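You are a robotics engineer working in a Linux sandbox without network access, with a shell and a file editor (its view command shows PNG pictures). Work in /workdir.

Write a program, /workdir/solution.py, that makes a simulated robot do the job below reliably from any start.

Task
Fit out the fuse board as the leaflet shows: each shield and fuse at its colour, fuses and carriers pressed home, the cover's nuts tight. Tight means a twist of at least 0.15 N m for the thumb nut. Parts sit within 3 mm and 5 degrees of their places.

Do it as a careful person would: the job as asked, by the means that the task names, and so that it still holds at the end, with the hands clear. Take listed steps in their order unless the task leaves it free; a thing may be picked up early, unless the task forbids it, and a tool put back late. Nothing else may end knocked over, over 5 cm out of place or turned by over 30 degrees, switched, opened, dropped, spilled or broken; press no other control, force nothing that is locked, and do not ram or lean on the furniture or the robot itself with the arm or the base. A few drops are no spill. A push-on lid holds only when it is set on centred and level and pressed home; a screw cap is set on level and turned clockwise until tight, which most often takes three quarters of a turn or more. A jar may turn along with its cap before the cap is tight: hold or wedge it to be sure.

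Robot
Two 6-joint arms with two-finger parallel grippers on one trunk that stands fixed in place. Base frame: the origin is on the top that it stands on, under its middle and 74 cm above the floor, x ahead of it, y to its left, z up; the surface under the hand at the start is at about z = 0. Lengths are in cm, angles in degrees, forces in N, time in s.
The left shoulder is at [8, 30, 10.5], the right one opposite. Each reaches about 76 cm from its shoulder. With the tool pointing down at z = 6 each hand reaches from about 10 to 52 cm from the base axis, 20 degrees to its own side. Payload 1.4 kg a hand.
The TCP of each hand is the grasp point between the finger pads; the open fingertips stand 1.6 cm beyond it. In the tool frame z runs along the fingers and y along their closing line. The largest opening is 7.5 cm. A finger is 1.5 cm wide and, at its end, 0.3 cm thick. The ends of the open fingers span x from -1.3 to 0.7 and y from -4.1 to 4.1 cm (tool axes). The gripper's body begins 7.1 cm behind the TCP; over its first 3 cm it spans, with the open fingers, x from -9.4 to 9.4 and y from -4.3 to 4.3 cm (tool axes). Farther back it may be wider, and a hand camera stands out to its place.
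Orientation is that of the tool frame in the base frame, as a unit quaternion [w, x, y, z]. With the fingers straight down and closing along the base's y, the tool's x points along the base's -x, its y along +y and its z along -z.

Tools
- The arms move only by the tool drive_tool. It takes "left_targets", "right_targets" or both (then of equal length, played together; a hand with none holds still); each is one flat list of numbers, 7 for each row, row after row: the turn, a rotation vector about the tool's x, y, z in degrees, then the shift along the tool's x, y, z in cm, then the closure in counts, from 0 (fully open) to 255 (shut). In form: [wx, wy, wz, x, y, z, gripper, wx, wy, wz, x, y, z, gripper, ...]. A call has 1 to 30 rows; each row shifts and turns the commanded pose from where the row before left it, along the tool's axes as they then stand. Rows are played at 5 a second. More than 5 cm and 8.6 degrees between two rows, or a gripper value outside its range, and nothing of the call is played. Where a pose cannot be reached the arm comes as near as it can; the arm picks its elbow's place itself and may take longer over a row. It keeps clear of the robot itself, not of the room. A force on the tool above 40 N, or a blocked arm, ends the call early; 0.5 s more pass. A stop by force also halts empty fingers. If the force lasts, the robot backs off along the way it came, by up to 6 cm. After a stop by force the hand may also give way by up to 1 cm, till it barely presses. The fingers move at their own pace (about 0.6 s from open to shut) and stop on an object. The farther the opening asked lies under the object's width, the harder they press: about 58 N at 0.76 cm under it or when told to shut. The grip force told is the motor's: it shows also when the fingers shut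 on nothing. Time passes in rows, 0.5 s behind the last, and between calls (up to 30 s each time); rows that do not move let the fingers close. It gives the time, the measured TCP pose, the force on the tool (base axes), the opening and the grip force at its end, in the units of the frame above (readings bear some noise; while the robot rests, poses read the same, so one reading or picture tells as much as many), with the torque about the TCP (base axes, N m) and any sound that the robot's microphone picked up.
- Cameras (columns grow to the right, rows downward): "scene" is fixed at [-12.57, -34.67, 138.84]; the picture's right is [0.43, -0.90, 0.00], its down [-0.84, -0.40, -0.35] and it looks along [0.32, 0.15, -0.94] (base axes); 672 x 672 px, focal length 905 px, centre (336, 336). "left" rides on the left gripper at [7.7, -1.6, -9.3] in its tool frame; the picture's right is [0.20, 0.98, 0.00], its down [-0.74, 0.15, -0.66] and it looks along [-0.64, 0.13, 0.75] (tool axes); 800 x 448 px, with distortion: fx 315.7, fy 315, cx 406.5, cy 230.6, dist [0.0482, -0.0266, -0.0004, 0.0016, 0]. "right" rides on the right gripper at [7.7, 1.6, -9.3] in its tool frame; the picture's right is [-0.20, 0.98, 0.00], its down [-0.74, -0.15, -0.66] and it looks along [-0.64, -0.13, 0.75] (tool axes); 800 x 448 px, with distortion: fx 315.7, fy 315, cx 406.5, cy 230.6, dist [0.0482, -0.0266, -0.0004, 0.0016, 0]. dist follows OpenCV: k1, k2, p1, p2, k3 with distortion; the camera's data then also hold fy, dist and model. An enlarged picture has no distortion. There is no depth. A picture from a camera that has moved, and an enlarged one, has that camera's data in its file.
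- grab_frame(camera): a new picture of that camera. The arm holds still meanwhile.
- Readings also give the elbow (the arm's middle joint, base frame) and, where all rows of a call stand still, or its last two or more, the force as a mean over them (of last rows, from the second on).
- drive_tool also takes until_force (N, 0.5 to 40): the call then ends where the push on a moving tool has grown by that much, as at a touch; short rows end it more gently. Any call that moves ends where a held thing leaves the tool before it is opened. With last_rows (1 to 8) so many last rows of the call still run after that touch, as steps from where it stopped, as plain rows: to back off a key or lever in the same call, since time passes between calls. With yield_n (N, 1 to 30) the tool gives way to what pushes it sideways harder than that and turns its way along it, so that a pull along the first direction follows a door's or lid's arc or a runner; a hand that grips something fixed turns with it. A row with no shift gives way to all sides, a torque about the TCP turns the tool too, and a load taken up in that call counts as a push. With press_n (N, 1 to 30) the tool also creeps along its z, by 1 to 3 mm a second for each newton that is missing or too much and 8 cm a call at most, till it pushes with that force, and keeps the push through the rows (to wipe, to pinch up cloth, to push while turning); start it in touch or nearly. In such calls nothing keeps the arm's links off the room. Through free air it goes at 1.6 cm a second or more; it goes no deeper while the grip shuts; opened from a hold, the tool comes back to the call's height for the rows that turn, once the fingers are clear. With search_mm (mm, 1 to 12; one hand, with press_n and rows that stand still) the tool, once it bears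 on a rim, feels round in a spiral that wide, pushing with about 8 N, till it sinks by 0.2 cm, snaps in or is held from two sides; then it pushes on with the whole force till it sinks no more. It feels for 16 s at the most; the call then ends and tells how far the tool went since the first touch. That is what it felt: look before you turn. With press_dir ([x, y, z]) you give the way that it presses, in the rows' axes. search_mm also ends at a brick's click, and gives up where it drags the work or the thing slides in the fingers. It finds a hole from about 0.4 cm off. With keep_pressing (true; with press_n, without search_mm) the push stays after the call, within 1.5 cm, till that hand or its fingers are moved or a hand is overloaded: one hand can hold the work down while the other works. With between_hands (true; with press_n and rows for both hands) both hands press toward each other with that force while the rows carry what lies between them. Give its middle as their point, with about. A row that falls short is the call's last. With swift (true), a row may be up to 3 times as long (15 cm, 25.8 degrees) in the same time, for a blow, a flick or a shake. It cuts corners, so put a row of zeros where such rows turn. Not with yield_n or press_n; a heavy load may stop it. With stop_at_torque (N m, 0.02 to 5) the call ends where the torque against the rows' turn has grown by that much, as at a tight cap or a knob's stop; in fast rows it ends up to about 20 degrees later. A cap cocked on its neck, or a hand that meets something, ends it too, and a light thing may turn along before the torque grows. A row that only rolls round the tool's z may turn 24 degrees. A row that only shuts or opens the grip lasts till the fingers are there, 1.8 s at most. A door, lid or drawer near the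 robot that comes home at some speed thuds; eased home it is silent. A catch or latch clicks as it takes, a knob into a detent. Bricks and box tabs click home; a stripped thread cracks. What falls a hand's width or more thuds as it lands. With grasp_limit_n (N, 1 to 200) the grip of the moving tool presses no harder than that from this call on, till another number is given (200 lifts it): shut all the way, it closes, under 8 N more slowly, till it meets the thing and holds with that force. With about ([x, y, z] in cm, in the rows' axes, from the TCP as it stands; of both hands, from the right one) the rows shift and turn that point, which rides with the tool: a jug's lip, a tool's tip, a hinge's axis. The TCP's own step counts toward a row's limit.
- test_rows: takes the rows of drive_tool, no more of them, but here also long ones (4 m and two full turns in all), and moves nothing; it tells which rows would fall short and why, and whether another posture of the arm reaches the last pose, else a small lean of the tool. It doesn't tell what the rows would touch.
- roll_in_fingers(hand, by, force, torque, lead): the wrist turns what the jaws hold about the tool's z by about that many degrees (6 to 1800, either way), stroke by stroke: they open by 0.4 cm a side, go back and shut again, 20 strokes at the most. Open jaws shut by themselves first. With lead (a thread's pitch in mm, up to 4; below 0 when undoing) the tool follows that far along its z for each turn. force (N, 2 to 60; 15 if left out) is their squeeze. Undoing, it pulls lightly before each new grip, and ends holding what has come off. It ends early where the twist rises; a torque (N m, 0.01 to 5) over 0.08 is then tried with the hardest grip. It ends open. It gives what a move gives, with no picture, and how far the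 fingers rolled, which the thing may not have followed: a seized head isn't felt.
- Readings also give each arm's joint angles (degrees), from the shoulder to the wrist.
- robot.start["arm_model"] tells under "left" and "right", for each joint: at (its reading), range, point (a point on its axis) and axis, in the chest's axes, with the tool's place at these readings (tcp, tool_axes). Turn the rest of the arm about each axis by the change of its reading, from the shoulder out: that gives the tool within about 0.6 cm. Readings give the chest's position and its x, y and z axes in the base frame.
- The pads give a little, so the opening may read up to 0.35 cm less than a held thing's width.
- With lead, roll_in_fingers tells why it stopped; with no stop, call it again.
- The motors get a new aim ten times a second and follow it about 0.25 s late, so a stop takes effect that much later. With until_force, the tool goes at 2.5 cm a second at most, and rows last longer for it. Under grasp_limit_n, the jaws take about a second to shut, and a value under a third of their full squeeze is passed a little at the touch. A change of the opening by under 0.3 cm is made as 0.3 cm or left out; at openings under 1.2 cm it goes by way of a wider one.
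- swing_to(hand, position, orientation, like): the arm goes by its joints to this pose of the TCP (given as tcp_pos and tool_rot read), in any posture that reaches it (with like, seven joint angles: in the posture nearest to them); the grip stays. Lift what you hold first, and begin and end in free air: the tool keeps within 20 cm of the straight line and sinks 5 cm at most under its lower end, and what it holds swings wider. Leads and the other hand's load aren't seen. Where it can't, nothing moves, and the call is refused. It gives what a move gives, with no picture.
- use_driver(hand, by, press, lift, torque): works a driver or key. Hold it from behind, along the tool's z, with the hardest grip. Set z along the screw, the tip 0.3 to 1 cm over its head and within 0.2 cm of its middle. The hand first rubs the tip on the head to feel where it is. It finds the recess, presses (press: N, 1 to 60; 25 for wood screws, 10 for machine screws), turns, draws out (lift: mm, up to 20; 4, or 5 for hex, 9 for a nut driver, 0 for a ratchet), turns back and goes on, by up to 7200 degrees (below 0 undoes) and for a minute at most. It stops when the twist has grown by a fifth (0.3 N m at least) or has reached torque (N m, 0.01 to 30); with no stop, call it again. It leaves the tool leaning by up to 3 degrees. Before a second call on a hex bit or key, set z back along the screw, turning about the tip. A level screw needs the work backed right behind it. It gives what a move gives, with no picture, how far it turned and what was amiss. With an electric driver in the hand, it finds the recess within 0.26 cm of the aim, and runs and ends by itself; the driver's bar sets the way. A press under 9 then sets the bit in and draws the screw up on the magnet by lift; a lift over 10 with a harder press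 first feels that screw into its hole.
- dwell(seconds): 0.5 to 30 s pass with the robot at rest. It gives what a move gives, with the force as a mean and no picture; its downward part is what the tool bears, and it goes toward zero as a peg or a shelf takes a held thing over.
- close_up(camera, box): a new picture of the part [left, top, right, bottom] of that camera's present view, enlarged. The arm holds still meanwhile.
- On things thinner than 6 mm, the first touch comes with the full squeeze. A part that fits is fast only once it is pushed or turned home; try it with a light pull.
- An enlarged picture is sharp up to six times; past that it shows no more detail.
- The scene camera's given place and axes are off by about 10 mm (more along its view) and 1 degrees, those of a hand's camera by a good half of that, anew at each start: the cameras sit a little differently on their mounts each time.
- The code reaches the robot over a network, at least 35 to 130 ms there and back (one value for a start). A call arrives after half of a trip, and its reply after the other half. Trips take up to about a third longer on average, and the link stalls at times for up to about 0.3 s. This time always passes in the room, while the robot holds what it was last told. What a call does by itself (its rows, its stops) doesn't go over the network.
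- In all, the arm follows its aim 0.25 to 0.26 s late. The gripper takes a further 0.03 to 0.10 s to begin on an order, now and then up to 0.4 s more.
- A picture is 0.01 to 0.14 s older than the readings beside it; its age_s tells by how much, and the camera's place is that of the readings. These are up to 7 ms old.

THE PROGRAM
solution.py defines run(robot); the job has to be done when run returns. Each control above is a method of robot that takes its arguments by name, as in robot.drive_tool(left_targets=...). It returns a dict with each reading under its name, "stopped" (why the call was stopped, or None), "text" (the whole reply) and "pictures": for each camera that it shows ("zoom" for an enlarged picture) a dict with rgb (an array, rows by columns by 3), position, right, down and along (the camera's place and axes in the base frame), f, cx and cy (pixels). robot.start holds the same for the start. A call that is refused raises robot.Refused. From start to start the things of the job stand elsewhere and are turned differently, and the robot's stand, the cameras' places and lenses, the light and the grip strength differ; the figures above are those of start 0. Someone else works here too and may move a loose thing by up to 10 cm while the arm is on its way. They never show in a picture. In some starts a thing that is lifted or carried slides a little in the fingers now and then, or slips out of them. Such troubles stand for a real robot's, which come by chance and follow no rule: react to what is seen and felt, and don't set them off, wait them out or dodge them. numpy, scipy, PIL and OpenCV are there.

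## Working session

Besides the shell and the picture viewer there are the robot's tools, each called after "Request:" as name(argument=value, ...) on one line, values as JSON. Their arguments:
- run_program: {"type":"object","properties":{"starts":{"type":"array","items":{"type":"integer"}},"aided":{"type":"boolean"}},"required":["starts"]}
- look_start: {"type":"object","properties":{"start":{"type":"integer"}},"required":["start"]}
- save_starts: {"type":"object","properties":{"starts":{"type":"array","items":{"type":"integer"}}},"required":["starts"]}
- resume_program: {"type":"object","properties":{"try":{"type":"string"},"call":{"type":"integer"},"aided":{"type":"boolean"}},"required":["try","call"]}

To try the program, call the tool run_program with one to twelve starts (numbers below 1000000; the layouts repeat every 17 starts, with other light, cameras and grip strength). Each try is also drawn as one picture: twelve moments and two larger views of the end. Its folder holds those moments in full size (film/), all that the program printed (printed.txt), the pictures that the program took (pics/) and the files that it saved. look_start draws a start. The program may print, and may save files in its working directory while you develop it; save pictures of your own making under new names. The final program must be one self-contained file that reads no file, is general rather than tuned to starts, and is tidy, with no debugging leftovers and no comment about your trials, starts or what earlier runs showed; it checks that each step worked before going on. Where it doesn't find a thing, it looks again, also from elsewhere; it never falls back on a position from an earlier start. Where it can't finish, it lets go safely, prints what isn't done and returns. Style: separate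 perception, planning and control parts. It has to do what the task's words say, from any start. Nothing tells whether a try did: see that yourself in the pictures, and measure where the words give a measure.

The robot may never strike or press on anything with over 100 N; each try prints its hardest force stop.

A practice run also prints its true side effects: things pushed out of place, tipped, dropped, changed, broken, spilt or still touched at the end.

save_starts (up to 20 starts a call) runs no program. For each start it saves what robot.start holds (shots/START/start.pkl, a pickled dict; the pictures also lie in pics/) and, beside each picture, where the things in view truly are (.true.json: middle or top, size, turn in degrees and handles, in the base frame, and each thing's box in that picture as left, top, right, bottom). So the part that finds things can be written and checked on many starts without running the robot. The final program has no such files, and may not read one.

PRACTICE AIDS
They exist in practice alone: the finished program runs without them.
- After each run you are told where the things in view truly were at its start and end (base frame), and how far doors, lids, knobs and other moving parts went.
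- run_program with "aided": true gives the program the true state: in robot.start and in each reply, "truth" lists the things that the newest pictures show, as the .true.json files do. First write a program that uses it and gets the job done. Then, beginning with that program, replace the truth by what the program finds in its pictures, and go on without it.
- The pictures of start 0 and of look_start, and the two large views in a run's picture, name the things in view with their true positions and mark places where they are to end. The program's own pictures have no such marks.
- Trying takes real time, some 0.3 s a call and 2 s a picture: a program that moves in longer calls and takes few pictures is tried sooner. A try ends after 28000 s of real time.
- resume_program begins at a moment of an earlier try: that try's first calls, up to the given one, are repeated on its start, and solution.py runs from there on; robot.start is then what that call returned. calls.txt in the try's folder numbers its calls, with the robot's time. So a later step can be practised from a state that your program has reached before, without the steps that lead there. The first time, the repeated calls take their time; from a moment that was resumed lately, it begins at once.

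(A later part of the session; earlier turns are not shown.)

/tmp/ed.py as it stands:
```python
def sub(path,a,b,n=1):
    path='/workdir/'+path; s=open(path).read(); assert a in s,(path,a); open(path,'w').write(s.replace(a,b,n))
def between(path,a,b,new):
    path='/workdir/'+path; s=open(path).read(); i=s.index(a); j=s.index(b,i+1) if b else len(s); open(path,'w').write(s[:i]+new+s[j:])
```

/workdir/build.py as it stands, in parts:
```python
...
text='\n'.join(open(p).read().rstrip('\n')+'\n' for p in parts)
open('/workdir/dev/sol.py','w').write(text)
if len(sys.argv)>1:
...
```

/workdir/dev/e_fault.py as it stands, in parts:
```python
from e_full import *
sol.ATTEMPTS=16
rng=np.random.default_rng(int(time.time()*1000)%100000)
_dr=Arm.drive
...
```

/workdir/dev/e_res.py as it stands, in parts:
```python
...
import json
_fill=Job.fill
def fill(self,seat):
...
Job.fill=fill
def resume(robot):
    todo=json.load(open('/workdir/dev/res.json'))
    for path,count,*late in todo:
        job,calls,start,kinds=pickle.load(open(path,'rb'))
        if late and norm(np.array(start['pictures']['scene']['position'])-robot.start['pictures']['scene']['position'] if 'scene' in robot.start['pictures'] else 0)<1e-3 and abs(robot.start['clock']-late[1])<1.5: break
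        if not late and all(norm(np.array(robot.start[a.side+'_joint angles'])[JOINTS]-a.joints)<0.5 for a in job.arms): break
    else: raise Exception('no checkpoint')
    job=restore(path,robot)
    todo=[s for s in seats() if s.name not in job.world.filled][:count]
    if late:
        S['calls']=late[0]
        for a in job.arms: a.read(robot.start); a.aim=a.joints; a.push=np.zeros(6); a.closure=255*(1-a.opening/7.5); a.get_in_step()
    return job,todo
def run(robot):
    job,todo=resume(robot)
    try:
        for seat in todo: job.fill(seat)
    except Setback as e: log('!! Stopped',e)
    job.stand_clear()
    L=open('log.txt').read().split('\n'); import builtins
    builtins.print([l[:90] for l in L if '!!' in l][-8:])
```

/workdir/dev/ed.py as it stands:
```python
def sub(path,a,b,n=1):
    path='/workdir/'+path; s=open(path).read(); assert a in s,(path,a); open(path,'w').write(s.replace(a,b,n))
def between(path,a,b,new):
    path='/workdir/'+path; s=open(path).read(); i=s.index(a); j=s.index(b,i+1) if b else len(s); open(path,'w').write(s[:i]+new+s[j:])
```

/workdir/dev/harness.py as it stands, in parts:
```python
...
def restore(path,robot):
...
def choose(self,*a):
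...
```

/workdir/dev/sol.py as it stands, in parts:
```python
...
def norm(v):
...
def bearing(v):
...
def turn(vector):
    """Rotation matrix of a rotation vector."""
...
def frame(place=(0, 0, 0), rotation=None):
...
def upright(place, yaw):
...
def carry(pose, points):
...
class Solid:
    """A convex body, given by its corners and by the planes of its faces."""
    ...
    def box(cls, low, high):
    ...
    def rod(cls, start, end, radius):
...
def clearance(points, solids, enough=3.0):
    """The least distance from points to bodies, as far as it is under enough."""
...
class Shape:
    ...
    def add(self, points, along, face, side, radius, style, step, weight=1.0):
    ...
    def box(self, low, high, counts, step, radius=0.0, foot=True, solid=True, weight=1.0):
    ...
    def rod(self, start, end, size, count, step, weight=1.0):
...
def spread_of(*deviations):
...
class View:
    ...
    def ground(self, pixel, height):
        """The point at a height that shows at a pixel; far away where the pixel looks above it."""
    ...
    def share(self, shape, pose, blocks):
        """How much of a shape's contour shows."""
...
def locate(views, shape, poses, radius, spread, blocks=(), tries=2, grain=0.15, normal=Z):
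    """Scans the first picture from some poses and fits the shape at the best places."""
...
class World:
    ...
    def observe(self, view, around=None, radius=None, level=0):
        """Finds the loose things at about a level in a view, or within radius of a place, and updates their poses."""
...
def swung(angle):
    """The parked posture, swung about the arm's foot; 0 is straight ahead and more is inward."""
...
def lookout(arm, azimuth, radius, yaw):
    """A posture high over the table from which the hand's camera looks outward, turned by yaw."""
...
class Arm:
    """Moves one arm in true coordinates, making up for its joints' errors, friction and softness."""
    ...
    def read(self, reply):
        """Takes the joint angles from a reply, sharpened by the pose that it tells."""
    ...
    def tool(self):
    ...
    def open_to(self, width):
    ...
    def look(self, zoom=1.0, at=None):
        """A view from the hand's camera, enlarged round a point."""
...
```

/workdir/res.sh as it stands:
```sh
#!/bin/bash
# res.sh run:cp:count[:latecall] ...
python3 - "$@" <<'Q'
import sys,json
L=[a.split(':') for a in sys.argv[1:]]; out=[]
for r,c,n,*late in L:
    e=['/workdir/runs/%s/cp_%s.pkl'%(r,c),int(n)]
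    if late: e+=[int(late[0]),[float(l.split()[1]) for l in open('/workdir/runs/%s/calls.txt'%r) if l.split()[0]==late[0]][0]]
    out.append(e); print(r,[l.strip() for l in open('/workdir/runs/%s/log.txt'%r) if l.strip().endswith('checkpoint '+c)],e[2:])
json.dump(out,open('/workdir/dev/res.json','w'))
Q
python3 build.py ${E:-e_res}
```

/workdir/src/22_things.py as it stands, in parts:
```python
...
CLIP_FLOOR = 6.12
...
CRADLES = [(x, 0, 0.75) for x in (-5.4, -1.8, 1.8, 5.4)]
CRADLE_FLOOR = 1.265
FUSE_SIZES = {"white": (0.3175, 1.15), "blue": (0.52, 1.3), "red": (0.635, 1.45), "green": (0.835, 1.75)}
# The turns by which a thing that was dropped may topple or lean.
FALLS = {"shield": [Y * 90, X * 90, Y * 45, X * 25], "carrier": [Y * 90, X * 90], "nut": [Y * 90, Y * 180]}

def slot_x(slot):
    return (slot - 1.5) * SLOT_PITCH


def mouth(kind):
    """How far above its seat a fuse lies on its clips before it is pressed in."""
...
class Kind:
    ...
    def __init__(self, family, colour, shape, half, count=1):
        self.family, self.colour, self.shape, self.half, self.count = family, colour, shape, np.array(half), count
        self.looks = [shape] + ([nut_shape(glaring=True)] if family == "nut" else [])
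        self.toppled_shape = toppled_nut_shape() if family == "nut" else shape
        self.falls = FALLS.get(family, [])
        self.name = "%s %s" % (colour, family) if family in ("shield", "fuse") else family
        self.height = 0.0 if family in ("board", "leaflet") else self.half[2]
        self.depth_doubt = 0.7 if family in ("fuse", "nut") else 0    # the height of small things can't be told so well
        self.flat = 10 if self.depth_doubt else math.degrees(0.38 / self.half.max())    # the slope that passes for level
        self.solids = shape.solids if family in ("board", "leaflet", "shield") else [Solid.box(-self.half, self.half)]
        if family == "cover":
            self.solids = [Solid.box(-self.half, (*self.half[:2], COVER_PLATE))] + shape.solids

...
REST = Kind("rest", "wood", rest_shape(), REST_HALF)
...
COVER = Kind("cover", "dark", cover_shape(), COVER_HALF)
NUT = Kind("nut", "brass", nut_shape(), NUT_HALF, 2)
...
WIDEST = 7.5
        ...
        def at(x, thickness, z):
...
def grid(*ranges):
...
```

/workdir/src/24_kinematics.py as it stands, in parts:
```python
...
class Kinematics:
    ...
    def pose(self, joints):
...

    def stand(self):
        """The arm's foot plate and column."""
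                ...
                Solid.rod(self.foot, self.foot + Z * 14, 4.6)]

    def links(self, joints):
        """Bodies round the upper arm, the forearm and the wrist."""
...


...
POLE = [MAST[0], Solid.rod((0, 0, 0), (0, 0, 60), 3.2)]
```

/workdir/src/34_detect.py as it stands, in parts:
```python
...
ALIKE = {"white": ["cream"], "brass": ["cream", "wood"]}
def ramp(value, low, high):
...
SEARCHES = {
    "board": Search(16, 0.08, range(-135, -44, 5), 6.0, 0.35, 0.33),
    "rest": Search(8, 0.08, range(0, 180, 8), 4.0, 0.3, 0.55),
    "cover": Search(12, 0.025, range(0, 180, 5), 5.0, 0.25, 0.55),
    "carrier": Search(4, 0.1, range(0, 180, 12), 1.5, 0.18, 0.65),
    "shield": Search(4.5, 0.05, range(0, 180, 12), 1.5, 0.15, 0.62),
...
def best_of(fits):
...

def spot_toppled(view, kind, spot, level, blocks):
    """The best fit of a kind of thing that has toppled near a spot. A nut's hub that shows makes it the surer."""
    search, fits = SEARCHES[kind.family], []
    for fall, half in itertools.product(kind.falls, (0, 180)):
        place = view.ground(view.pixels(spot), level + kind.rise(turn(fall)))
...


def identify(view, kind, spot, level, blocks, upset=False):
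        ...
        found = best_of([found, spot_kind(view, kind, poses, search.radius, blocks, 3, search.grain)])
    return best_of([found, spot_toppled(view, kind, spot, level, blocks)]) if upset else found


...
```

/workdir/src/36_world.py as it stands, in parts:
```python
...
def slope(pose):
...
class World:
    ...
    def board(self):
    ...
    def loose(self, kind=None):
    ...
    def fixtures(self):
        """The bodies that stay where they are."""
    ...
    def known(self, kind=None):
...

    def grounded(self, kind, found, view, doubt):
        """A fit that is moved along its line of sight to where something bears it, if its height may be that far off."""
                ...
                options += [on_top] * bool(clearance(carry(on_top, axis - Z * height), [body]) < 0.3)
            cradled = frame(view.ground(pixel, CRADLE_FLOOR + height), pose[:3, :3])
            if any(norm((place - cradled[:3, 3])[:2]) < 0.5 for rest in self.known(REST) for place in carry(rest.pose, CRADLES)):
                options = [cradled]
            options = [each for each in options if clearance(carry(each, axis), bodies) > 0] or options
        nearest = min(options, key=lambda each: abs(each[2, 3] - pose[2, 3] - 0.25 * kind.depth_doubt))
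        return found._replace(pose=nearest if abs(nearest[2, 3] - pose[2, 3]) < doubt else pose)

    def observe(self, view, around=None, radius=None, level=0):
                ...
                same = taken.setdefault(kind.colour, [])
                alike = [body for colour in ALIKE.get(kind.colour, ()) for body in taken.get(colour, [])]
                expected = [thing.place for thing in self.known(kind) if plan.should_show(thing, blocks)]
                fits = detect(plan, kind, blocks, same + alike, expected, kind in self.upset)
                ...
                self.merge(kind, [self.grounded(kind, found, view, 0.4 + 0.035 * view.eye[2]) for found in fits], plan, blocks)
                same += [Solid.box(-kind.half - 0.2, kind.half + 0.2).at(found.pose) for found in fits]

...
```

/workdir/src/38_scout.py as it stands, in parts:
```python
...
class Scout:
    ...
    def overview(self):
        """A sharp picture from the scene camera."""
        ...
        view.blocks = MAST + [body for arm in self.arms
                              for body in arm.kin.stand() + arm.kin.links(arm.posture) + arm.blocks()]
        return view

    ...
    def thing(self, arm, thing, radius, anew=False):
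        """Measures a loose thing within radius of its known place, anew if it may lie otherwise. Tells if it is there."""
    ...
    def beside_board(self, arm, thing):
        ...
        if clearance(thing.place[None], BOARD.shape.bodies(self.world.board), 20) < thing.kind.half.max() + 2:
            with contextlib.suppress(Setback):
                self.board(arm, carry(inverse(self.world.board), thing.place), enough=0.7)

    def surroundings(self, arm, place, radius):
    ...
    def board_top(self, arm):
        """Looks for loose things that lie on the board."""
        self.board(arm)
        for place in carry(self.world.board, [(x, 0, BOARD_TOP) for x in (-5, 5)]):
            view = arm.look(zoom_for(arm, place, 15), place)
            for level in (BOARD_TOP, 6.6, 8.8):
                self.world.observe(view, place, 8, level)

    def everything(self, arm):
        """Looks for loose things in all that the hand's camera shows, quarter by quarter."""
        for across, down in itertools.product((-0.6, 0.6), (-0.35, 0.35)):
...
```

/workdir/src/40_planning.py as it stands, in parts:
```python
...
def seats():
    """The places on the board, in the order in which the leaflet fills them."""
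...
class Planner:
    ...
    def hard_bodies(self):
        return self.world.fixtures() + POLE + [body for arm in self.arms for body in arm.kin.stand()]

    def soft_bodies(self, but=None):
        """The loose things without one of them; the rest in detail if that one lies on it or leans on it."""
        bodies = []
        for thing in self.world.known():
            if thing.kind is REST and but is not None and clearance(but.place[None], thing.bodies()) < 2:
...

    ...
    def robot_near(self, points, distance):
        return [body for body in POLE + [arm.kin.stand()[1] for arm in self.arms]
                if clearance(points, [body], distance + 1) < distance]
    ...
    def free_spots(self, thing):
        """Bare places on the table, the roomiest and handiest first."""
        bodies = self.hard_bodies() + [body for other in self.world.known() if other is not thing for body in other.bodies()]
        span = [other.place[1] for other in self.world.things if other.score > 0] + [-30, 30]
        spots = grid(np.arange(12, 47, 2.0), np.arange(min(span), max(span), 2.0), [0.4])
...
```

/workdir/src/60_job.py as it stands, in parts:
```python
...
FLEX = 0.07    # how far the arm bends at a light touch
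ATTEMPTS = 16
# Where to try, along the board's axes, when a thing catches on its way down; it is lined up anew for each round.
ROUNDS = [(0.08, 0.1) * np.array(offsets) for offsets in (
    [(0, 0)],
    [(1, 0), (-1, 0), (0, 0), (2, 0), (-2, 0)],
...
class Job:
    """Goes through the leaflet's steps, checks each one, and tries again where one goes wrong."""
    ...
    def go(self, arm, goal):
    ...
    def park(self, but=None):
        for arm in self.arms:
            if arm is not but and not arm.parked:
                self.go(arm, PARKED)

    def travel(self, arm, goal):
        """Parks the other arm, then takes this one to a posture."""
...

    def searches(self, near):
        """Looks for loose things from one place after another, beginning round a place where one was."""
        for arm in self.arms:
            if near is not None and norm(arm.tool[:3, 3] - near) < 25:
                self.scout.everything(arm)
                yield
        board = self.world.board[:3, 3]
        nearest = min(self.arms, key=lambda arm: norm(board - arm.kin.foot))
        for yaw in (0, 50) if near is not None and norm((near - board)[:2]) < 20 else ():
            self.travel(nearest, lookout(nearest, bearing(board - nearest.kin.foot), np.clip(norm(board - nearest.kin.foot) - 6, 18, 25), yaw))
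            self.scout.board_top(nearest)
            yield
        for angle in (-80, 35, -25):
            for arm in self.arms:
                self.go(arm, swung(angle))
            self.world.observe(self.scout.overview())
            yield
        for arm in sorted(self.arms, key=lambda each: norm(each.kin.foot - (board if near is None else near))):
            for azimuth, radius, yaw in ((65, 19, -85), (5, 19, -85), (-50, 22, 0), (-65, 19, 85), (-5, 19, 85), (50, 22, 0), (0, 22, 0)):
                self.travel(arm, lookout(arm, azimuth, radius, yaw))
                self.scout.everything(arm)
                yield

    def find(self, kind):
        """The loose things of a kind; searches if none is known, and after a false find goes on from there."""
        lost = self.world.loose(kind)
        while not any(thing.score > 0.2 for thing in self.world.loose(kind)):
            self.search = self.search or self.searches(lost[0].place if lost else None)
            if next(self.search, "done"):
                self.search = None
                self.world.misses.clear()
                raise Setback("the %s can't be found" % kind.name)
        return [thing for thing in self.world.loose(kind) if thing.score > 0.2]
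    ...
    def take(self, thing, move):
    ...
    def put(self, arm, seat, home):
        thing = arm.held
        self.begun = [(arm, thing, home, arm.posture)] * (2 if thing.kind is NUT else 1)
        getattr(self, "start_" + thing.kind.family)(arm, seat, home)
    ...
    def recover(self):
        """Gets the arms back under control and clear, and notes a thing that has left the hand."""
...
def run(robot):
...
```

View /workdir/v/a.png

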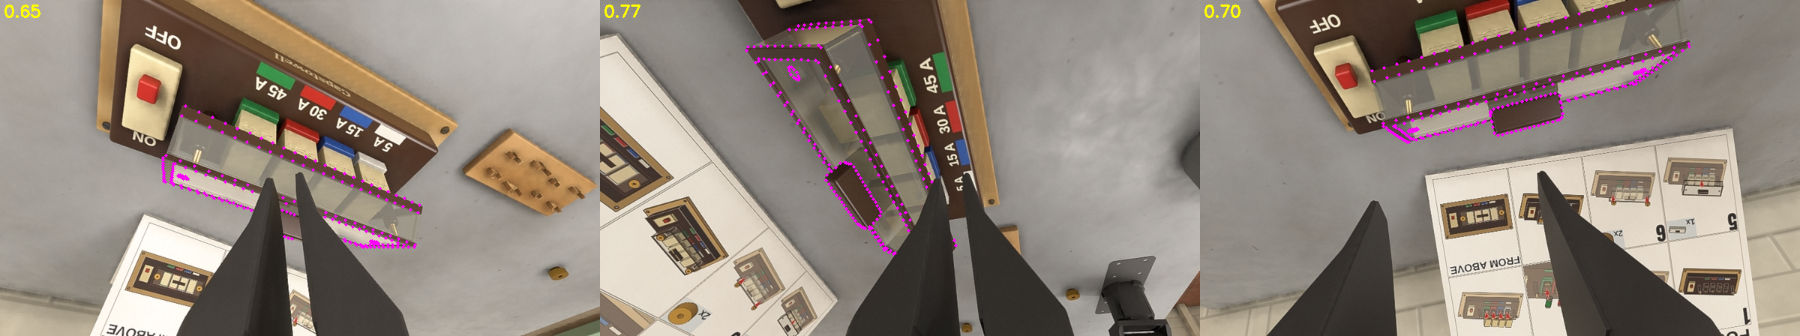

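```bash
cd /workdir; python3 - <<'Q'
import sys; sys.path.insert(0,'/workdir/dev')
from ed import *
between('src/22_things.py','# The turns by which','def slot_x','''# The turns by which a thing that was dropped may topple, and those by which it may lean on something.
FALLS = {"shield": [Y * 90, X * 90], "carrier": [Y * 90, X * 90], "nut": [Y * 90, Y * 180]}
LEANS = {"shield": [Y * 45, X * 25], "carrier": [Y * 30, X * 30]}


''')
sub('src/22_things.py','''        self.falls = FALLS.get(family, [])
''','''        self.falls, self.leans = FALLS.get(family, []), LEANS.get(family, [])
''')
sub('src/34_detect.py','''def spot_toppled(view, kind, spot, level, blocks):
    """The best fit of a kind of thing that has toppled near a spot. A nut's hub that shows makes it the surer."""
    search, fits = SEARCHES[kind.family], []
    for fall, half in itertools.product(kind.falls, (0, 180)):''','''def spot_upset(view, kind, falls, spot, level, blocks):
    """The best fit of a thing that lies near a spot, turned by one of falls. A nut's hub that shows makes it surer."""
    search, fits = SEARCHES[kind.family], []
    for fall, half in itertools.product(falls, (0, 180)):''')
sub('src/34_detect.py','''    return best_of([found, spot_toppled(view, kind, spot, level, blocks)]) if upset else found
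''','''    for falls, good in ((kind.falls, 1.0), (kind.leans, 0.8)):
        if upset and falls and found.score < good:
            found = best_of([found, spot_upset(view, kind, falls, spot, level, blocks)])
    return found


def spot_fallen_cover(view, lost, blocks):
    """The best fit of the cover where it has come down on the board or against it from a pose."""
    poses = [upright((*lost[:2, 3], height), bearing(lost[:3, 0]) + yaw) @ frame(rotation=turn(Y * dip) @ turn(X * tilt))
             for height, dip in ((9, 0), (11.5, 0), (5.5, 0), (6.5, -22), (6.5, 22))
             for yaw in range(-18, 19, 6) for tilt in range(-36, 37, 18)]
    return locate([view], COVER.shape, poses, 7, spread_of(1, 1, 1, 10, 7, 6), blocks, 10, 0.25)
''')
sub('src/38_scout.py','''        self.board(arm)
        for place in carry''','''        self.board(arm)
        for cover in self.world.loose(COVER):
            if cover.score <= 0.2:
                view = arm.look(1.0)
                found = spot_fallen_cover(view, cover.pose, self.world.fixtures())
                if found.score * ramp(view.share(COVER.shape, found.pose, self.world.fixtures()), 0.2, 0.5) > 0.55:
                    return cover.take(found)
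        for place in carry''')
# searching with open fingers
sub('src/60_job.py','''        for arm in self.arms:
            if near is not None and norm(arm.tool[:3, 3] - near) < 25:
''','''        for arm in self.arms:
            arm.open_to(WIDEST)
            if near is not None and norm(arm.tool[:3, 3] - near) < 25:
''')
sub('src/60_job.py','''* (2 if thing.kind is NUT else 1)''','''* 3''')
# foot plate
between('src/24_kinematics.py','    def stand(self):','    def links','''    def plate(self, inset=0.0):
        half = np.array([3.8 - inset, 10.3 - inset, 0])
        return Solid.box(self.foot - half, self.foot + half + Z * 0.4)

    def column(self):
        return Solid.rod(self.foot, self.foot + Z * 14, 4.6)

''')
sub('src/38_scout.py','arm.kin.stand() + arm.kin.links','[arm.kin.plate(), arm.kin.column()] + arm.kin.links')
sub('src/40_planning.py','''        return self.world.fixtures() + POLE + [body for arm in self.arms for body in arm.kin.stand()]
''','''        stands = [body for arm in self.arms for body in (arm.kin.plate(inset=1.5), arm.kin.column())]
        return self.world.fixtures() + POLE + stands
''')
sub('src/40_planning.py','''        """The loose things without one of them; the rest in detail if that one lies on it or leans on it."""
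        bodies = []
''','''        """The foot plates and the loose things but one; the rest in detail if that one lies or leans on it."""
        bodies = [arm.kin.plate() for arm in self.arms]
''')
sub('src/40_planning.py','arm.kin.stand()[1]','arm.kin.column()')
sub('src/40_planning.py','''        bodies = self.hard_bodies() + [body for other in self.world.known() if other is not thing for body in other.bodies()]
''','''        bodies = self.hard_bodies() + self.soft_bodies()
''')
# fuse in clips
sub('src/36_world.py','''            cradled = frame(view.ground(pixel, CRADLE_FLOOR + height), pose[:3, :3])
            if any(norm((place - cradled[:3, 3])[:2]) < 0.5 for rest in self.known(REST) for place in carry(rest.pose, CRADLES)):
                options = [cradled]
            options = [each for each in options if clearance(carry(each, axis), bodies) > 0] or options
''','''            beds = [(bed, frame(view.ground(pixel, bed[2] + height), pose[:3, :3])) for bed in self.beds(kind)]
            bedded = [each for bed, each in beds if norm((bed - each[:3, 3])[:2]) < 0.5]
            options = bedded or [each for each in options if clearance(carry(each, axis), bodies) > 0] or options
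''')
sub('src/36_world.py','''    def grounded(self''','''    def beds(self, kind):
        """The places on which a fuse may lie in the rest's cradles, and on or in the board's clips."""
        cradles = [(*place[:2], CRADLE_FLOOR) for rest in self.known(REST) for place in carry(rest.pose, CRADLES)]
        clips = grid([slot_x(slot) for slot in range(4)], [0], [CLIP_FLOOR, CLIP_FLOOR + mouth(kind)])
        return np.array([*cradles, *carry(self.board, clips)])

    def grounded(self''')
sub('src/36_world.py','''                alike = [body for colour in ALIKE.get(kind.colour, ()) for body in taken.get(colour, [])]
''','''                alike = [thing.kind.hull.at(thing.pose) for thing in self.known()
                         if thing.score > 0.2 and thing.kind.colour in ALIKE.get(kind.colour, ())]
''')
sub('src/36_world.py','''[Solid.box(-kind.half - 0.2, kind.half + 0.2).at(found.pose) for found in fits]''','''[kind.hull.at(found.pose) for found in fits]''')
sub('src/22_things.py','''        if family == "cover":
            self.solids''','''        self.hull = Solid.box(-self.half - 0.2, self.half + 0.2)
        if family == "cover":
            self.solids''')
Q
python3 build.py; python3 lint.py; grep -n "stand()" src/*.py dev/harness.py; python3 - <<'Q'
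import sys,os; sys.path.insert(0,'/workdir/dev'); os.chdir('/tmp')
from harness import *
import harness
class R:
    start=None; Refused=Exception
job=harness.restore('/workdir/runs/071_start138/cp_leftnut.pkl',R())
Arm.may_go=lambda s,p: True
P=job.planner; th=job.world.loose(NUT)[0]
for p in((10,38.7),(9.69,39.25),(9.5,38),(10,36)):
    th.pose[:2,3]=p; th.score=.9
    try: t,m=P.choose([th],seats()[-1]); q=t.pose@m.grip.pose; print(p,m.cost,180-slope(q),bearing(q[:3,1]))
    except Setback as e: print(p,e)
Q
```

```text
(10, 38.7) 5.719653547625368 19.99999999999997 93.02599825914014
(9.69, 39.25) 5.801115535466309 14.999999999999972 93.02599825914014
(9.5, 38) 12.299651025400701 19.99999999999997 73.02599825914015
(10, 36) 13.723366050218829 40.0 133.02599825914015
```

```bash
cd /workdir; python3 - <<'Q'
import sys; sys.path.insert(0,'/workdir/dev')
from ed import *
between('src/60_job.py','    def searches','    def find(','''    def searches(self, near):
        """Looks for loose things from one place after another, beginning round a place where one was."""
        board = self.world.board[:3, 3]
        for arm in self.arms:
            arm.open_to(WIDEST)
            if near is not None and norm(arm.tool[:3, 3] - near) < 25:
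                self.scout.everything(arm)
                yield
        if near is not None and norm((near - board)[:2]) < 20:
            yield from self.board_searches()
        for angle in (-80, 35, -25):
            for arm in self.arms:
                self.go(arm, swung(angle))
            self.world.observe(self.scout.overview())
            yield
        for arm in sorted(self.arms, key=lambda each: norm(each.kin.foot - (board if near is None else near))):
            for place in LOOKOUTS:
                self.travel(arm, lookout(arm, *place))
                self.scout.everything(arm)
                yield
        yield from self.board_searches(-50, 25)

    def board_searches(self, *yaws):
        board = self.world.board[:3, 3]
        arm = min(self.arms, key=lambda each: norm(board - each.kin.foot))
        towards = board - arm.kin.foot
        for yaw in yaws or (0, 50):
            self.travel(arm, lookout(arm, bearing(towards), np.clip(norm(towards) - 6, 18, 25), yaw))
            self.scout.board_top(arm)
            yield

''')
sub('src/60_job.py','''            yield from self.board_searches()''','''            yield from self.board_searches(0, 50)''')
sub('src/60_job.py','yaws or (0, 50)','yaws')
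sub('src/60_job.py','''ATTEMPTS = 16
''','''ATTEMPTS = 16
# Bearing, distance from the arm's foot and yaw of the places from which a hand looks for a lost thing.
LOOKOUTS = ((65, 19, -85), (5, 19, -85), (-50, 22, 0), (-65, 19, 85), (-5, 19, 85), (50, 22, 0), (0, 22, 0))
''')
sub('src/38_scout.py','''        self.board(arm)
        for cover in''','''        with contextlib.suppress(Setback):
            self.board(arm)
        for cover in''')
s=open('dev/e_res.py').read()
s=s.replace('from harness import *\n','from e_full import *\nimport e_full\n')
s=s[:s.index('_fill=Job.fill')]+s[s.index('def resume'):]
s=s.replace('''    job,todo=resume(robot)
''','''    if robot.start['clock']<1: return e_full.run(robot)
    job,todo=resume(robot)
    if os.path.exists('/workdir/dev/hook.py'): exec(open('/workdir/dev/hook.py').read())
''')
open('dev/e_res.py','w').write(s)
Q
cat > dev/hook.py <<'Q'
c=job.world.loose(COVER)[0]; a=job.arms[1]
c.pose=upright(a.tool[:3,3]-Z*3,bearing(a.tool[:3,1])); c.score=0; job.world.upset.add(COVER); a.closure=255; job.recover()
Q
python3 lint.py; ./res.sh 071_start140:greencarrier:1:1174
```

```text
071_start140 ['[1153] checkpoint greencarrier'] [1174, 1352.2]
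```

Request:
resume_program(try="071_start140", call=1174, aided=true)

```text
start 140: the program ran to its end; ended at 1432 s after 72 calls; force stops 0; side effects: none; picture: runs/072_start140/film.png
truly, at the start (base frame, cm): white fuse shield middle [37.0, 20.0, 0.5], turned -86.0 degrees; blue fuse shield middle [46.9, 3.4, 0.5], turned 11.0 degrees; red fuse shield middle [28.9, 30.9, 0.5], turned 111.0 degrees; green fuse shield middle [45.8, 18.0, 0.5], turned 103.0 degrees; fuse cover middle [47.8, -39.5, 2.6], turned -6.0 degrees; white cartridge fuse middle [39.0, 8.6, 0.3], turned -123.0 degrees; blue cartridge fuse middle [20.9, 2.3, 0.5], turned 51.0 degrees; red cartridge fuse middle [46.0, 24.5, 0.6], turned 113.0 degrees; green cartridge fuse middle [31.8, 13.0, 0.8], turned 140.0 degrees; fuse carrier middle [38.8, -31.3, 1.6], turned -80.0 degrees; fuse carrier middle [16.1, -31.2, 1.6], turned -117.0 degrees; fuse carrier middle [28.1, -36.3, 1.6], turned 92.0 degrees; fuse carrier middle [36.2, -51.1, 1.6], turned -69.0 degrees; thumb nut middle [36.0, 37.7, 0.7], turned -173.0 degrees; thumb nut middle [14.9, 28.1, 0.7], turned 17.0 degrees; fuse rest middle [26.0, 15.0, 1.2], turned -90.0 degrees
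truly, at the end (base frame, cm): white fuse shield middle [32.5, -4.8, 4.7], turned -90.0 degrees; blue fuse shield middle [32.5, -8.2, 4.7], turned -90.0 degrees; red fuse shield middle [32.5, -11.6, 4.7], turned 90.0 degrees; green fuse shield middle [32.5, -15.1, 4.7], turned 90.0 degrees; fuse cover middle [32.6, -10.1, 8.3], turned 90.0 degrees; white cartridge fuse middle [32.5, -4.9, 6.5], turned -90.0 degrees; red cartridge fuse middle [32.4, -11.7, 6.8], turned 90.0 degrees; fuse carrier middle [32.5, -4.9, 6.8], turned -90.0 degrees; fuse carrier middle [32.5, -15.1, 6.8], turned 90.0 degrees; fuse carrier middle [32.5, -11.7, 6.8], turned 90.0 degrees; fuse carrier middle [32.5, -8.3, 6.8], turned 90.0 degrees; thumb nut middle [36.0, 37.7, 0.7], turned -173.0 degrees; thumb nut middle [14.9, 28.1, 0.7], turned 17.0 degrees; fuse rest middle [26.0, 15.0, 1.2], turned -90.0 degrees
[]
```

Request:
run_program(starts=[142,143,144,145,146,147,148,155], aided=true)

```text
start 142: the program ran to its end; ended at 1636 s after 1498 calls; force stops 0; side effects: none; picture: runs/073_start142/film.png
truly, at the start (base frame, cm): white fuse shield middle [50.1, 15.2, 0.5], turned -68.0 degrees; blue fuse shield middle [44.6, 1.8, 0.5], turned -57.0 degrees; red fuse shield middle [48.4, 21.8, 0.5], turned -75.0 degrees; green fuse shield middle [37.2, 11.3, 0.5], turned -101.0 degrees; fuse cover middle [36.7, -43.3, 2.6], turned 91.0 degrees; white cartridge fuse middle [14.0, -1.4, 0.3], turned -25.0 degrees; blue cartridge fuse middle [21.0, -4.9, 0.5], turned -61.0 degrees; red cartridge fuse middle [31.1, 14.2, 0.6], turned 95.0 degrees; green cartridge fuse middle [30.2, 9.7, 1.4], turned -96.0 degrees; fuse carrier middle [19.4, -11.3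, 1.6], turned 149.0 degrees; fuse carrier middle [20.9, -35.2, 1.6], turned 37.0 degrees; fuse carrier middle [27.4, -43.0, 1.6], turned -35.0 degrees; fuse carrier middle [12.7, -48.5, 1.6], turned 27.0 degrees; thumb nut middle [29.7, 27.1, 0.7], turned 83.0 degrees; thumb nut middle [17.2, 30.2, 0.7], turned -15.0 degrees; fuse rest middle [26.0, 15.0, 1.2], turned -90.0 degrees
truly, at the end (base frame, cm): white fuse shield middle [32.5, -4.9, 4.7], turned -90.0 degrees; blue fuse shield middle [32.5, -8.2, 4.7], turned -90.0 degrees; red fuse shield middle [32.5, -11.7, 4.7], turned -90.0 degrees; green fuse shield middle [32.5, -15.1, 4.7], turned -90.0 degrees; fuse cover middle [32.6, -10.0, 8.3], turned 90.0 degrees; fuse carrier middle [32.5, -11.7, 6.8], turned -90.0 degrees; fuse carrier middle [32.5, -15.1, 6.8], turned 90.0 degrees; thumb nut middle [20.2, 0.9, 0.7], turned 41.0 degrees; fuse rest middle [26.0, 15.0, 1.2], turned -90.0 degrees; fuse board leaflet middle [59.5, -16.8, 13.3], turned -90.0 degrees
6 setbacks; [1498] !! Not done: left nut, right nut

start 143: the program ran to its end; ended at 1935 s after 1449 calls; force stops 0; side effects: none; picture: runs/073_start143/film.png
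truly, at the start (base frame, cm): white fuse shield middle [29.6, -10.3, 0.5], turned -88.0 degrees; blue fuse shield middle [35.6, -12.9, 0.5], turned -174.0 degrees; red fuse shield middle [50.3, 4.7, 0.5], turned -128.0 degrees; green fuse shield middle [39.2, -5.3, 0.5], turned -109.0 degrees; fuse cover middle [35.5, -61.5, 2.6], turned -102.0 degrees; white cartridge fuse middle [6.7, -8.3, 0.3], turned 19.0 degrees; blue cartridge fuse middle [17.7, -12.8, 0.5], turned 22.0 degrees; red cartridge fuse middle [20.0, 7.4, 0.6], turned 9.0 degrees; green cartridge fuse middle [17.3, -8.3, 0.8], turned 16.0 degrees; fuse carrier middle [12.4, -46.0, 1.6], turned 5.0 degrees; fuse carrier middle [4.2, -53.3, 1.6], turned 67.0 degrees; fuse carrier middle [16.5, -53.2, 1.6], turned -53.0 degrees; fuse carrier middle [17.9, -61.5, 1.6], turned 36.0 degrees; thumb nut middle [24.5, -2.8, 0.7], turned 148.0 degrees; thumb nut middle [27.6, 2.8, 0.7], turned -81.0 degrees; fuse board leaflet middle [58.7, -28.0, 13.3], turned -106.0 degrees
truly, at the end (base frame, cm): white fuse shield middle [32.5, -24.9, 4.7], turned 90.0 degrees; red fuse shield middle [32.5, -31.7, 4.7], turned -90.0 degrees; green fuse shield middle [32.6, -35.1, 4.7], turned 90.0 degrees; fuse cover middle [32.6, -29.9, 8.3], turned -90.0 degrees; fuse carrier middle [32.5, -28.3, 6.8], turned -90.0 degrees; fuse carrier middle [32.5, -24.9, 6.8], turned -90.0 degrees; fuse carrier middle [32.5, -35.1, 6.8], turned -90.0 degrees; fuse carrier middle [32.5, -31.7, 6.8], turned -90.0 degrees; thumb nut middle [32.5, -38.3, 9.8], turned -178.0 degrees; thumb nut middle [32.5, -21.7, 9.8], turned -148.0 degrees; fuse rest middle [13.5, -11.9, 1.2], turned -74.0 degrees
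0 setbacks; [1449] !! The fuse board is fitted out.

start 144: the program ran to its end; ended at 2176 s after 1663 calls; force stops 1, the hardest at 40 N; side effects: none; picture: runs/073_start144/film.png
truly, at the start (base frame, cm): white fuse shield middle [37.3, 28.9, 0.5], turned -93.0 degrees; blue fuse shield middle [34.8, 17.7, 0.5], turned -4.0 degrees; red fuse shield middle [48.9, 38.5, 0.5], turned 80.0 degrees; green fuse shield middle [44.0, 24.8, 0.5], turned -176.0 degrees; fuse cover middle [30.5, -33.4, 2.6], turned -88.0 degrees; white cartridge fuse middle [18.2, 32.3, 0.3], turned -171.0 degrees; blue cartridge fuse middle [16.4, 13.0, 1.1], turned -45.0 degrees; red cartridge fuse middle [24.0, 28.3, 1.2], turned -30.0 degrees; green cartridge fuse middle [32.3, 23.5, 0.8], turned -107.0 degrees; fuse carrier middle [18.9, -11.2, 1.6], turned -116.0 degrees; fuse carrier middle [21.2, -18.1, 1.6], turned 180.0 degrees; fuse carrier middle [22.1, -36.4, 1.6], turned -126.0 degrees; fuse carrier middle [14.5, -45.6, 1.6], turned -7.0 degrees; thumb nut middle [33.6, 51.0, 0.7], turned 85.0 degrees; fuse rest middle [21.8, 19.7, 1.2], turned -117.0 degrees; fuse board leaflet middle [57.4, -3.7, 13.3], turned -82.0 degrees
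truly, at the end (base frame, cm): white fuse shield middle [32.5, 5.1, 4.7], turned 90.0 degrees; blue fuse shield middle [32.5, 1.8, 4.7], turned -90.0 degrees; red fuse shield middle [32.5, -1.6, 4.7], turned -90.0 degrees; green fuse shield middle [32.6, -5.0, 4.7], turned 90.0 degrees; fuse cover middle [32.6, 0.0, 8.3], turned -90.0 degrees; green cartridge fuse middle [32.5, -5.1, 7.0], turned 90.0 degrees; fuse carrier middle [32.5, 5.1, 6.8], turned -90.0 degrees; fuse carrier middle [32.5, 1.7, 6.8], turned -90.0 degrees; fuse carrier middle [32.5, -1.7, 6.8], turned -90.0 degrees; fuse carrier middle [32.5, -5.1, 6.8], turned 90.0 degrees; thumb nut middle [32.5, 8.3, 9.8], turned -93.0 degrees; thumb nut middle [32.5, -8.3, 9.8], turned 148.0 degrees; fuse rest middle [21.8, 19.7, 1.2], turned -117.0 degrees
1 setbacks; [1663] !! The fuse board is fitted out.

start 145: the program ran to its end; ended at 1783 s after 1383 calls; force stops 0; side effects: none; picture: runs/073_start145/film.png
truly, at the start (base frame, cm): white fuse shield middle [46.6, 39.5, 0.5], turned 18.0 degrees; blue fuse shield middle [42.3, 30.9, 0.5], turned -71.0 degrees; red fuse shield middle [43.1, 48.4, 0.5], turned -178.0 degrees; green fuse shield middle [38.2, 41.5, 0.5], turned -6.0 degrees; fuse cover middle [38.0, -18.5, 2.6], turned 117.0 degrees; white cartridge fuse middle [23.7, 45.4, 0.3], turned 135.0 degrees; blue cartridge fuse middle [20.1, 23.1, 0.5], turned -171.0 degrees; red cartridge fuse middle [13.7, 45.5, 0.6], turned -56.0 degrees; green cartridge fuse middle [31.4, 34.8, 0.8], turned -130.0 degrees; fuse carrier middle [24.5, -14.5, 1.6], turned -6.0 degrees; fuse carrier middle [26.5, -22.7, 1.6], turned 174.0 degrees; fuse carrier middle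 [7.9, -15.5, 1.6], turned 83.0 degrees; fuse carrier middle [30.1, -43.4, 1.6], turned 36.0 degrees; thumb nut middle [28.2, 49.6, 0.7], turned -150.0 degrees; thumb nut middle [14.1, 35.3, 0.7], turned -70.0 degrees; fuse rest middle [26.0, 35.0, 1.2], turned -90.0 degrees
truly, at the end (base frame, cm): white fuse shield middle [32.5, 15.1, 4.7], turned -90.0 degrees; blue fuse shield middle [32.5, 11.8, 4.7], turned -90.0 degrees; red fuse shield middle [32.5, 8.4, 4.7], turned 90.0 degrees; green fuse shield middle [32.5, 5.0, 4.7], turned -90.0 degrees; fuse cover middle [32.5, 9.9, 8.3], turned 90.0 degrees; white cartridge fuse middle [32.5, 15.1, 6.5], turned -90.0 degrees; green cartridge fuse middle [32.5, 4.9, 7.0], turned 90.0 degrees; fuse carrier middle [32.5, 11.7, 6.8], turned -90.0 degrees; fuse carrier middle [32.5, 4.9, 6.8], turned -90.0 degrees; fuse carrier middle [32.5, 15.1, 6.8], turned 90.0 degrees; fuse carrier middle [32.5, 8.3, 6.8], turned 90.0 degrees; thumb nut middle [32.5, 18.3, 9.8], turned 77.0 degrees; thumb nut middle [32.5, 1.7, 9.8], turned 104.0 degrees; fuse rest middle [26.0, 35.0, 1.2], turned -90.0 degrees
1 setbacks; [1383] !! The fuse board is fitted out.

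start 146: the program ran to its end; ended at 2926 s after 2557 calls; force stops 0; side effects: none; picture: runs/073_start146/film.png
truly, at the start (base frame, cm): white fuse shield middle [30.7, 3.3, 0.5], turned -81.0 degrees; blue fuse shield middle [43.4, -22.1, 0.5], turned -31.0 degrees; red fuse shield middle [41.9, 5.6, 0.5], turned -60.0 degrees; green fuse shield middle [46.3, -2.6, 0.5], turned 69.0 degrees; fuse cover middle [41.1, -59.8, 2.6], turned -63.0 degrees; white cartridge fuse middle [39.2, -9.7, 0.3], turned 71.0 degrees; blue cartridge fuse middle [36.3, -13.2, 0.5], turned -71.0 degrees; red cartridge fuse middle [23.6, -3.8, 1.9], turned -106.0 degrees; green cartridge fuse middle [32.2, -2.8, 0.8], turned -64.0 degrees; fuse carrier middle [12.4, -47.1, 1.6], turned 81.0 degrees; fuse carrier middle [9.7, -57.3, 1.6], turned 103.0 degrees; fuse carrier middle [25.9, -64.9, 1.6], turned -33.0 degrees; fuse carrier middle [26.6, -78.1, 1.6], turned -124.0 degrees; thumb nut middle [22.2, 13.0, 0.7], turned 5.0 degrees; thumb nut middle [30.8, 8.2, 0.7], turned -121.0 degrees; fuse board leaflet middle [62.9, -40.1, 13.3], turned -83.0 degrees
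truly, at the end (base frame, cm): white fuse shield middle [32.5, -25.0, 4.7], turned 90.0 degrees; blue fuse shield middle [32.5, -28.3, 4.7], turned -90.0 degrees; red fuse shield middle [32.5, -31.7, 4.7], turned -90.0 degrees; green fuse shield middle [32.4, -35.1, 4.7], turned -90.0 degrees; fuse cover middle [32.5, -30.0, 8.3], turned -90.0 degrees; fuse carrier middle [32.5, -28.3, 6.8], turned 90.0 degrees; fuse carrier middle [32.5, -24.9, 6.8], turned 90.0 degrees; fuse carrier middle [32.5, -31.7, 6.8], turned -90.0 degrees; fuse carrier middle [32.5, -35.1, 6.8], turned -90.0 degrees; thumb nut middle [32.5, -38.3, 9.8], turned -149.0 degrees; thumb nut middle [32.5, -21.7, 9.8], turned 176.0 degrees
8 setbacks; [2557] !! The fuse board is fitted out.

start 147: the program ran to its end; ended at 1873 s after 1455 calls; force stops 0; side effects: none; picture: runs/073_start147/film.png
truly, at the start (base frame, cm): white fuse shield middle [38.4, 60.3, 0.5], turned -81.0 degrees; blue fuse shield middle [37.5, 47.8, 0.5], turned -155.0 degrees; red fuse shield middle [45.2, 66.9, 0.5], turned 128.0 degrees; green fuse shield middle [40.9, 54.5, 0.5], turned -75.0 degrees; fuse cover middle [39.5, 1.7, 2.6], turned 144.0 degrees; white cartridge fuse middle [6.9, 48.8, 0.3], turned -149.0 degrees; blue cartridge fuse middle [18.3, 42.5, 0.5], turned 127.0 degrees; red cartridge fuse middle [31.5, 61.8, 0.6], turned -172.0 degrees; green cartridge fuse middle [20.2, 53.2, 0.8], turned -179.0 degrees; fuse carrier middle [13.8, 22.7, 1.6], turned -158.0 degrees; fuse carrier middle [8.3, 9.8, 1.6], turned -35.0 degrees; fuse carrier middle [14.9, 5.8, 1.6], turned -125.0 degrees; fuse carrier middle [23.5, -12.3, 1.6], turned -67.0 degrees; thumb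 nut middle [38.7, 75.1, 0.7], turned -141.0 degrees; thumb nut middle [31.9, 70.2, 0.7], turned -39.0 degrees; fuse rest middle [26.0, 55.0, 1.2], turned -90.0 degrees
truly, at the end (base frame, cm): white fuse shield middle [32.5, 35.2, 4.7], turned 90.0 degrees; red fuse shield middle [32.5, 28.2, 4.7], turned -90.0 degrees; green fuse shield middle [32.5, 24.9, 4.7], turned 90.0 degrees; fuse cover middle [32.6, 30.0, 8.3], turned -90.0 degrees; blue cartridge fuse middle [32.5, 31.7, 6.7], turned -90.0 degrees; red cartridge fuse middle [32.5, 28.3, 6.8], turned 90.0 degrees; green cartridge fuse middle [32.4, 24.9, 7.0], turned 90.0 degrees; fuse carrier middle [32.5, 24.9, 6.8], turned 89.0 degrees; fuse carrier middle [32.5, 31.7, 6.8], turned -90.0 degrees; fuse carrier middle [32.5, 28.3, 6.8], turned 90.0 degrees; fuse carrier middle [32.5, 35.1, 6.8], turned 90.0 degrees; thumb nut middle [32.5, 21.7, 9.8], turned -75.0 degrees; thumb nut middle [32.5, 38.3, 9.8], turned -90.0 degrees; fuse rest middle [26.0, 55.0, 1.2], turned -90.0 degrees
0 setbacks; [1455] !! The fuse board is fitted out.

start 148: the program ran to its end; ended at 1943 s after 1521 calls; force stops 0; side effects: none; picture: runs/073_start148/film.png
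truly, at the start (base frame, cm): white fuse shield middle [45.9, 29.0, 0.5], turned 134.0 degrees; blue fuse shield middle [40.8, 16.8, 0.5], turned -113.0 degrees; red fuse shield middle [38.4, 40.8, 0.5], turned -106.0 degrees; green fuse shield middle [41.6, 22.6, 0.5], turned -95.0 degrees; fuse cover middle [48.1, -30.6, 2.6], turned -10.0 degrees; white cartridge fuse middle [45.1, 35.9, 0.3], turned -157.0 degrees; blue cartridge fuse middle [28.6, 17.8, 0.5], turned -24.0 degrees; red cartridge fuse middle [39.9, 30.5, 0.6], turned 38.0 degrees; green cartridge fuse middle [22.7, 22.4, 2.1], turned -91.0 degrees; fuse carrier middle [31.5, -24.5, 1.6], turned -95.0 degrees; fuse carrier middle [12.2, -18.3, 1.6], turned -158.0 degrees; fuse carrier middle [29.9, -37.0, 1.6], turned -87.0 degrees; fuse carrier middle [17.1, -44.5, 1.6], turned -84.0 degrees; thumb nut middle [21.6, 36.1, 0.7], turned 68.0 degrees; fuse rest middle [22.8, 24.2, 1.2], turned -91.0 degrees; fuse board leaflet middle [63.7, 1.4, 13.3], turned -84.0 degrees
truly, at the end (base frame, cm): white fuse shield middle [32.6, 5.2, 4.7], turned 90.0 degrees; blue fuse shield middle [32.6, 1.8, 4.7], turned 90.0 degrees; red fuse shield middle [32.5, -1.6, 4.7], turned 90.0 degrees; green fuse shield middle [32.4, -5.1, 4.7], turned 90.0 degrees; fuse cover middle [32.6, 0.0, 8.3], turned -90.0 degrees; white cartridge fuse middle [32.5, 5.1, 6.5], turned 90.0 degrees; red cartridge fuse middle [32.5, -1.7, 6.8], turned 90.0 degrees; fuse carrier middle [32.5, 1.7, 6.8], turned -90.0 degrees; fuse carrier middle [32.5, -5.1, 6.8], turned -90.0 degrees; fuse carrier middle [32.5, 5.1, 6.8], turned 90.0 degrees; fuse carrier middle [32.5, -1.7, 6.8], turned 90.0 degrees; thumb nut middle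 [32.5, 8.3, 9.8], turned 58.0 degrees; thumb nut middle [32.5, -8.3, 9.8], turned -38.0 degrees; fuse rest middle [22.7, 24.3, 1.2], turned -91.0 degrees
0 setbacks; [1521] !! The fuse board is fitted out.

start 155: the program ran to its end; ended at 1951 s after 1496 calls; force stops 0; side effects: none; picture: runs/073_start155/film.png
truly, at the start (base frame, cm): white fuse shield middle [52.4, 21.8, 0.5], turned 101.0 degrees; blue fuse shield middle [41.4, 23.4, 0.5], turned -24.0 degrees; red fuse shield middle [27.5, 34.1, 0.5], turned 4.0 degrees; green fuse shield middle [32.7, 23.5, 0.5], turned -65.0 degrees; fuse cover middle [36.5, -30.5, 2.6], turned -90.0 degrees; white cartridge fuse middle [34.0, 32.5, 0.3], turned 20.0 degrees; blue cartridge fuse middle [27.2, 18.0, 0.5], turned 36.0 degrees; red cartridge fuse middle [18.0, 26.2, 0.6], turned -151.0 degrees; green cartridge fuse middle [11.9, 21.0, 0.8], turned -175.0 degrees; fuse carrier middle [11.9, -7.1, 1.6], turned -96.0 degrees; fuse carrier middle [24.7, -33.1, 1.6], turned 160.0 degrees; fuse carrier middle [29.9, -36.3, 1.6], turned 7.0 degrees; fuse carrier middle [16.4, -23.6, 1.6], turned -152.0 degrees; thumb nut middle [29.2, 44.9, 0.7], turned -65.0 degrees; thumb nut middle [11.5, 38.9, 0.7], turned -26.0 degrees; fuse rest middle [22.9, 22.2, 1.2], turned -86.0 degrees
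truly, at the end (base frame, cm): white fuse shield middle [32.6, 5.1, 4.7], turned 90.0 degrees; blue fuse shield middle [32.5, 1.8, 4.7], turned -90.0 degrees; red fuse shield middle [32.6, -1.8, 4.7], turned -90.0 degrees; green fuse shield middle [32.5, -5.0, 4.7], turned -90.0 degrees; fuse cover middle [32.6, -0.1, 8.3], turned -90.0 degrees; white cartridge fuse middle [32.5, 5.1, 6.5], turned -90.0 degrees; fuse carrier middle [32.5, 5.1, 6.8], turned -90.0 degrees; fuse carrier middle [32.5, -1.7, 6.8], turned -90.0 degrees; fuse carrier middle [32.5, 1.7, 6.8], turned 90.0 degrees; fuse carrier middle [32.5, -5.1, 6.8], turned -90.0 degrees; thumb nut middle [32.5, 8.3, 9.8], turned -78.0 degrees; thumb nut middle [32.5, -8.3, 9.8], turned 48.0 degrees; fuse rest middle [22.7, 22.3, 1.2], turned -87.0 degrees
3 setbacks; [1496] !! The fuse board is fitted out.
```

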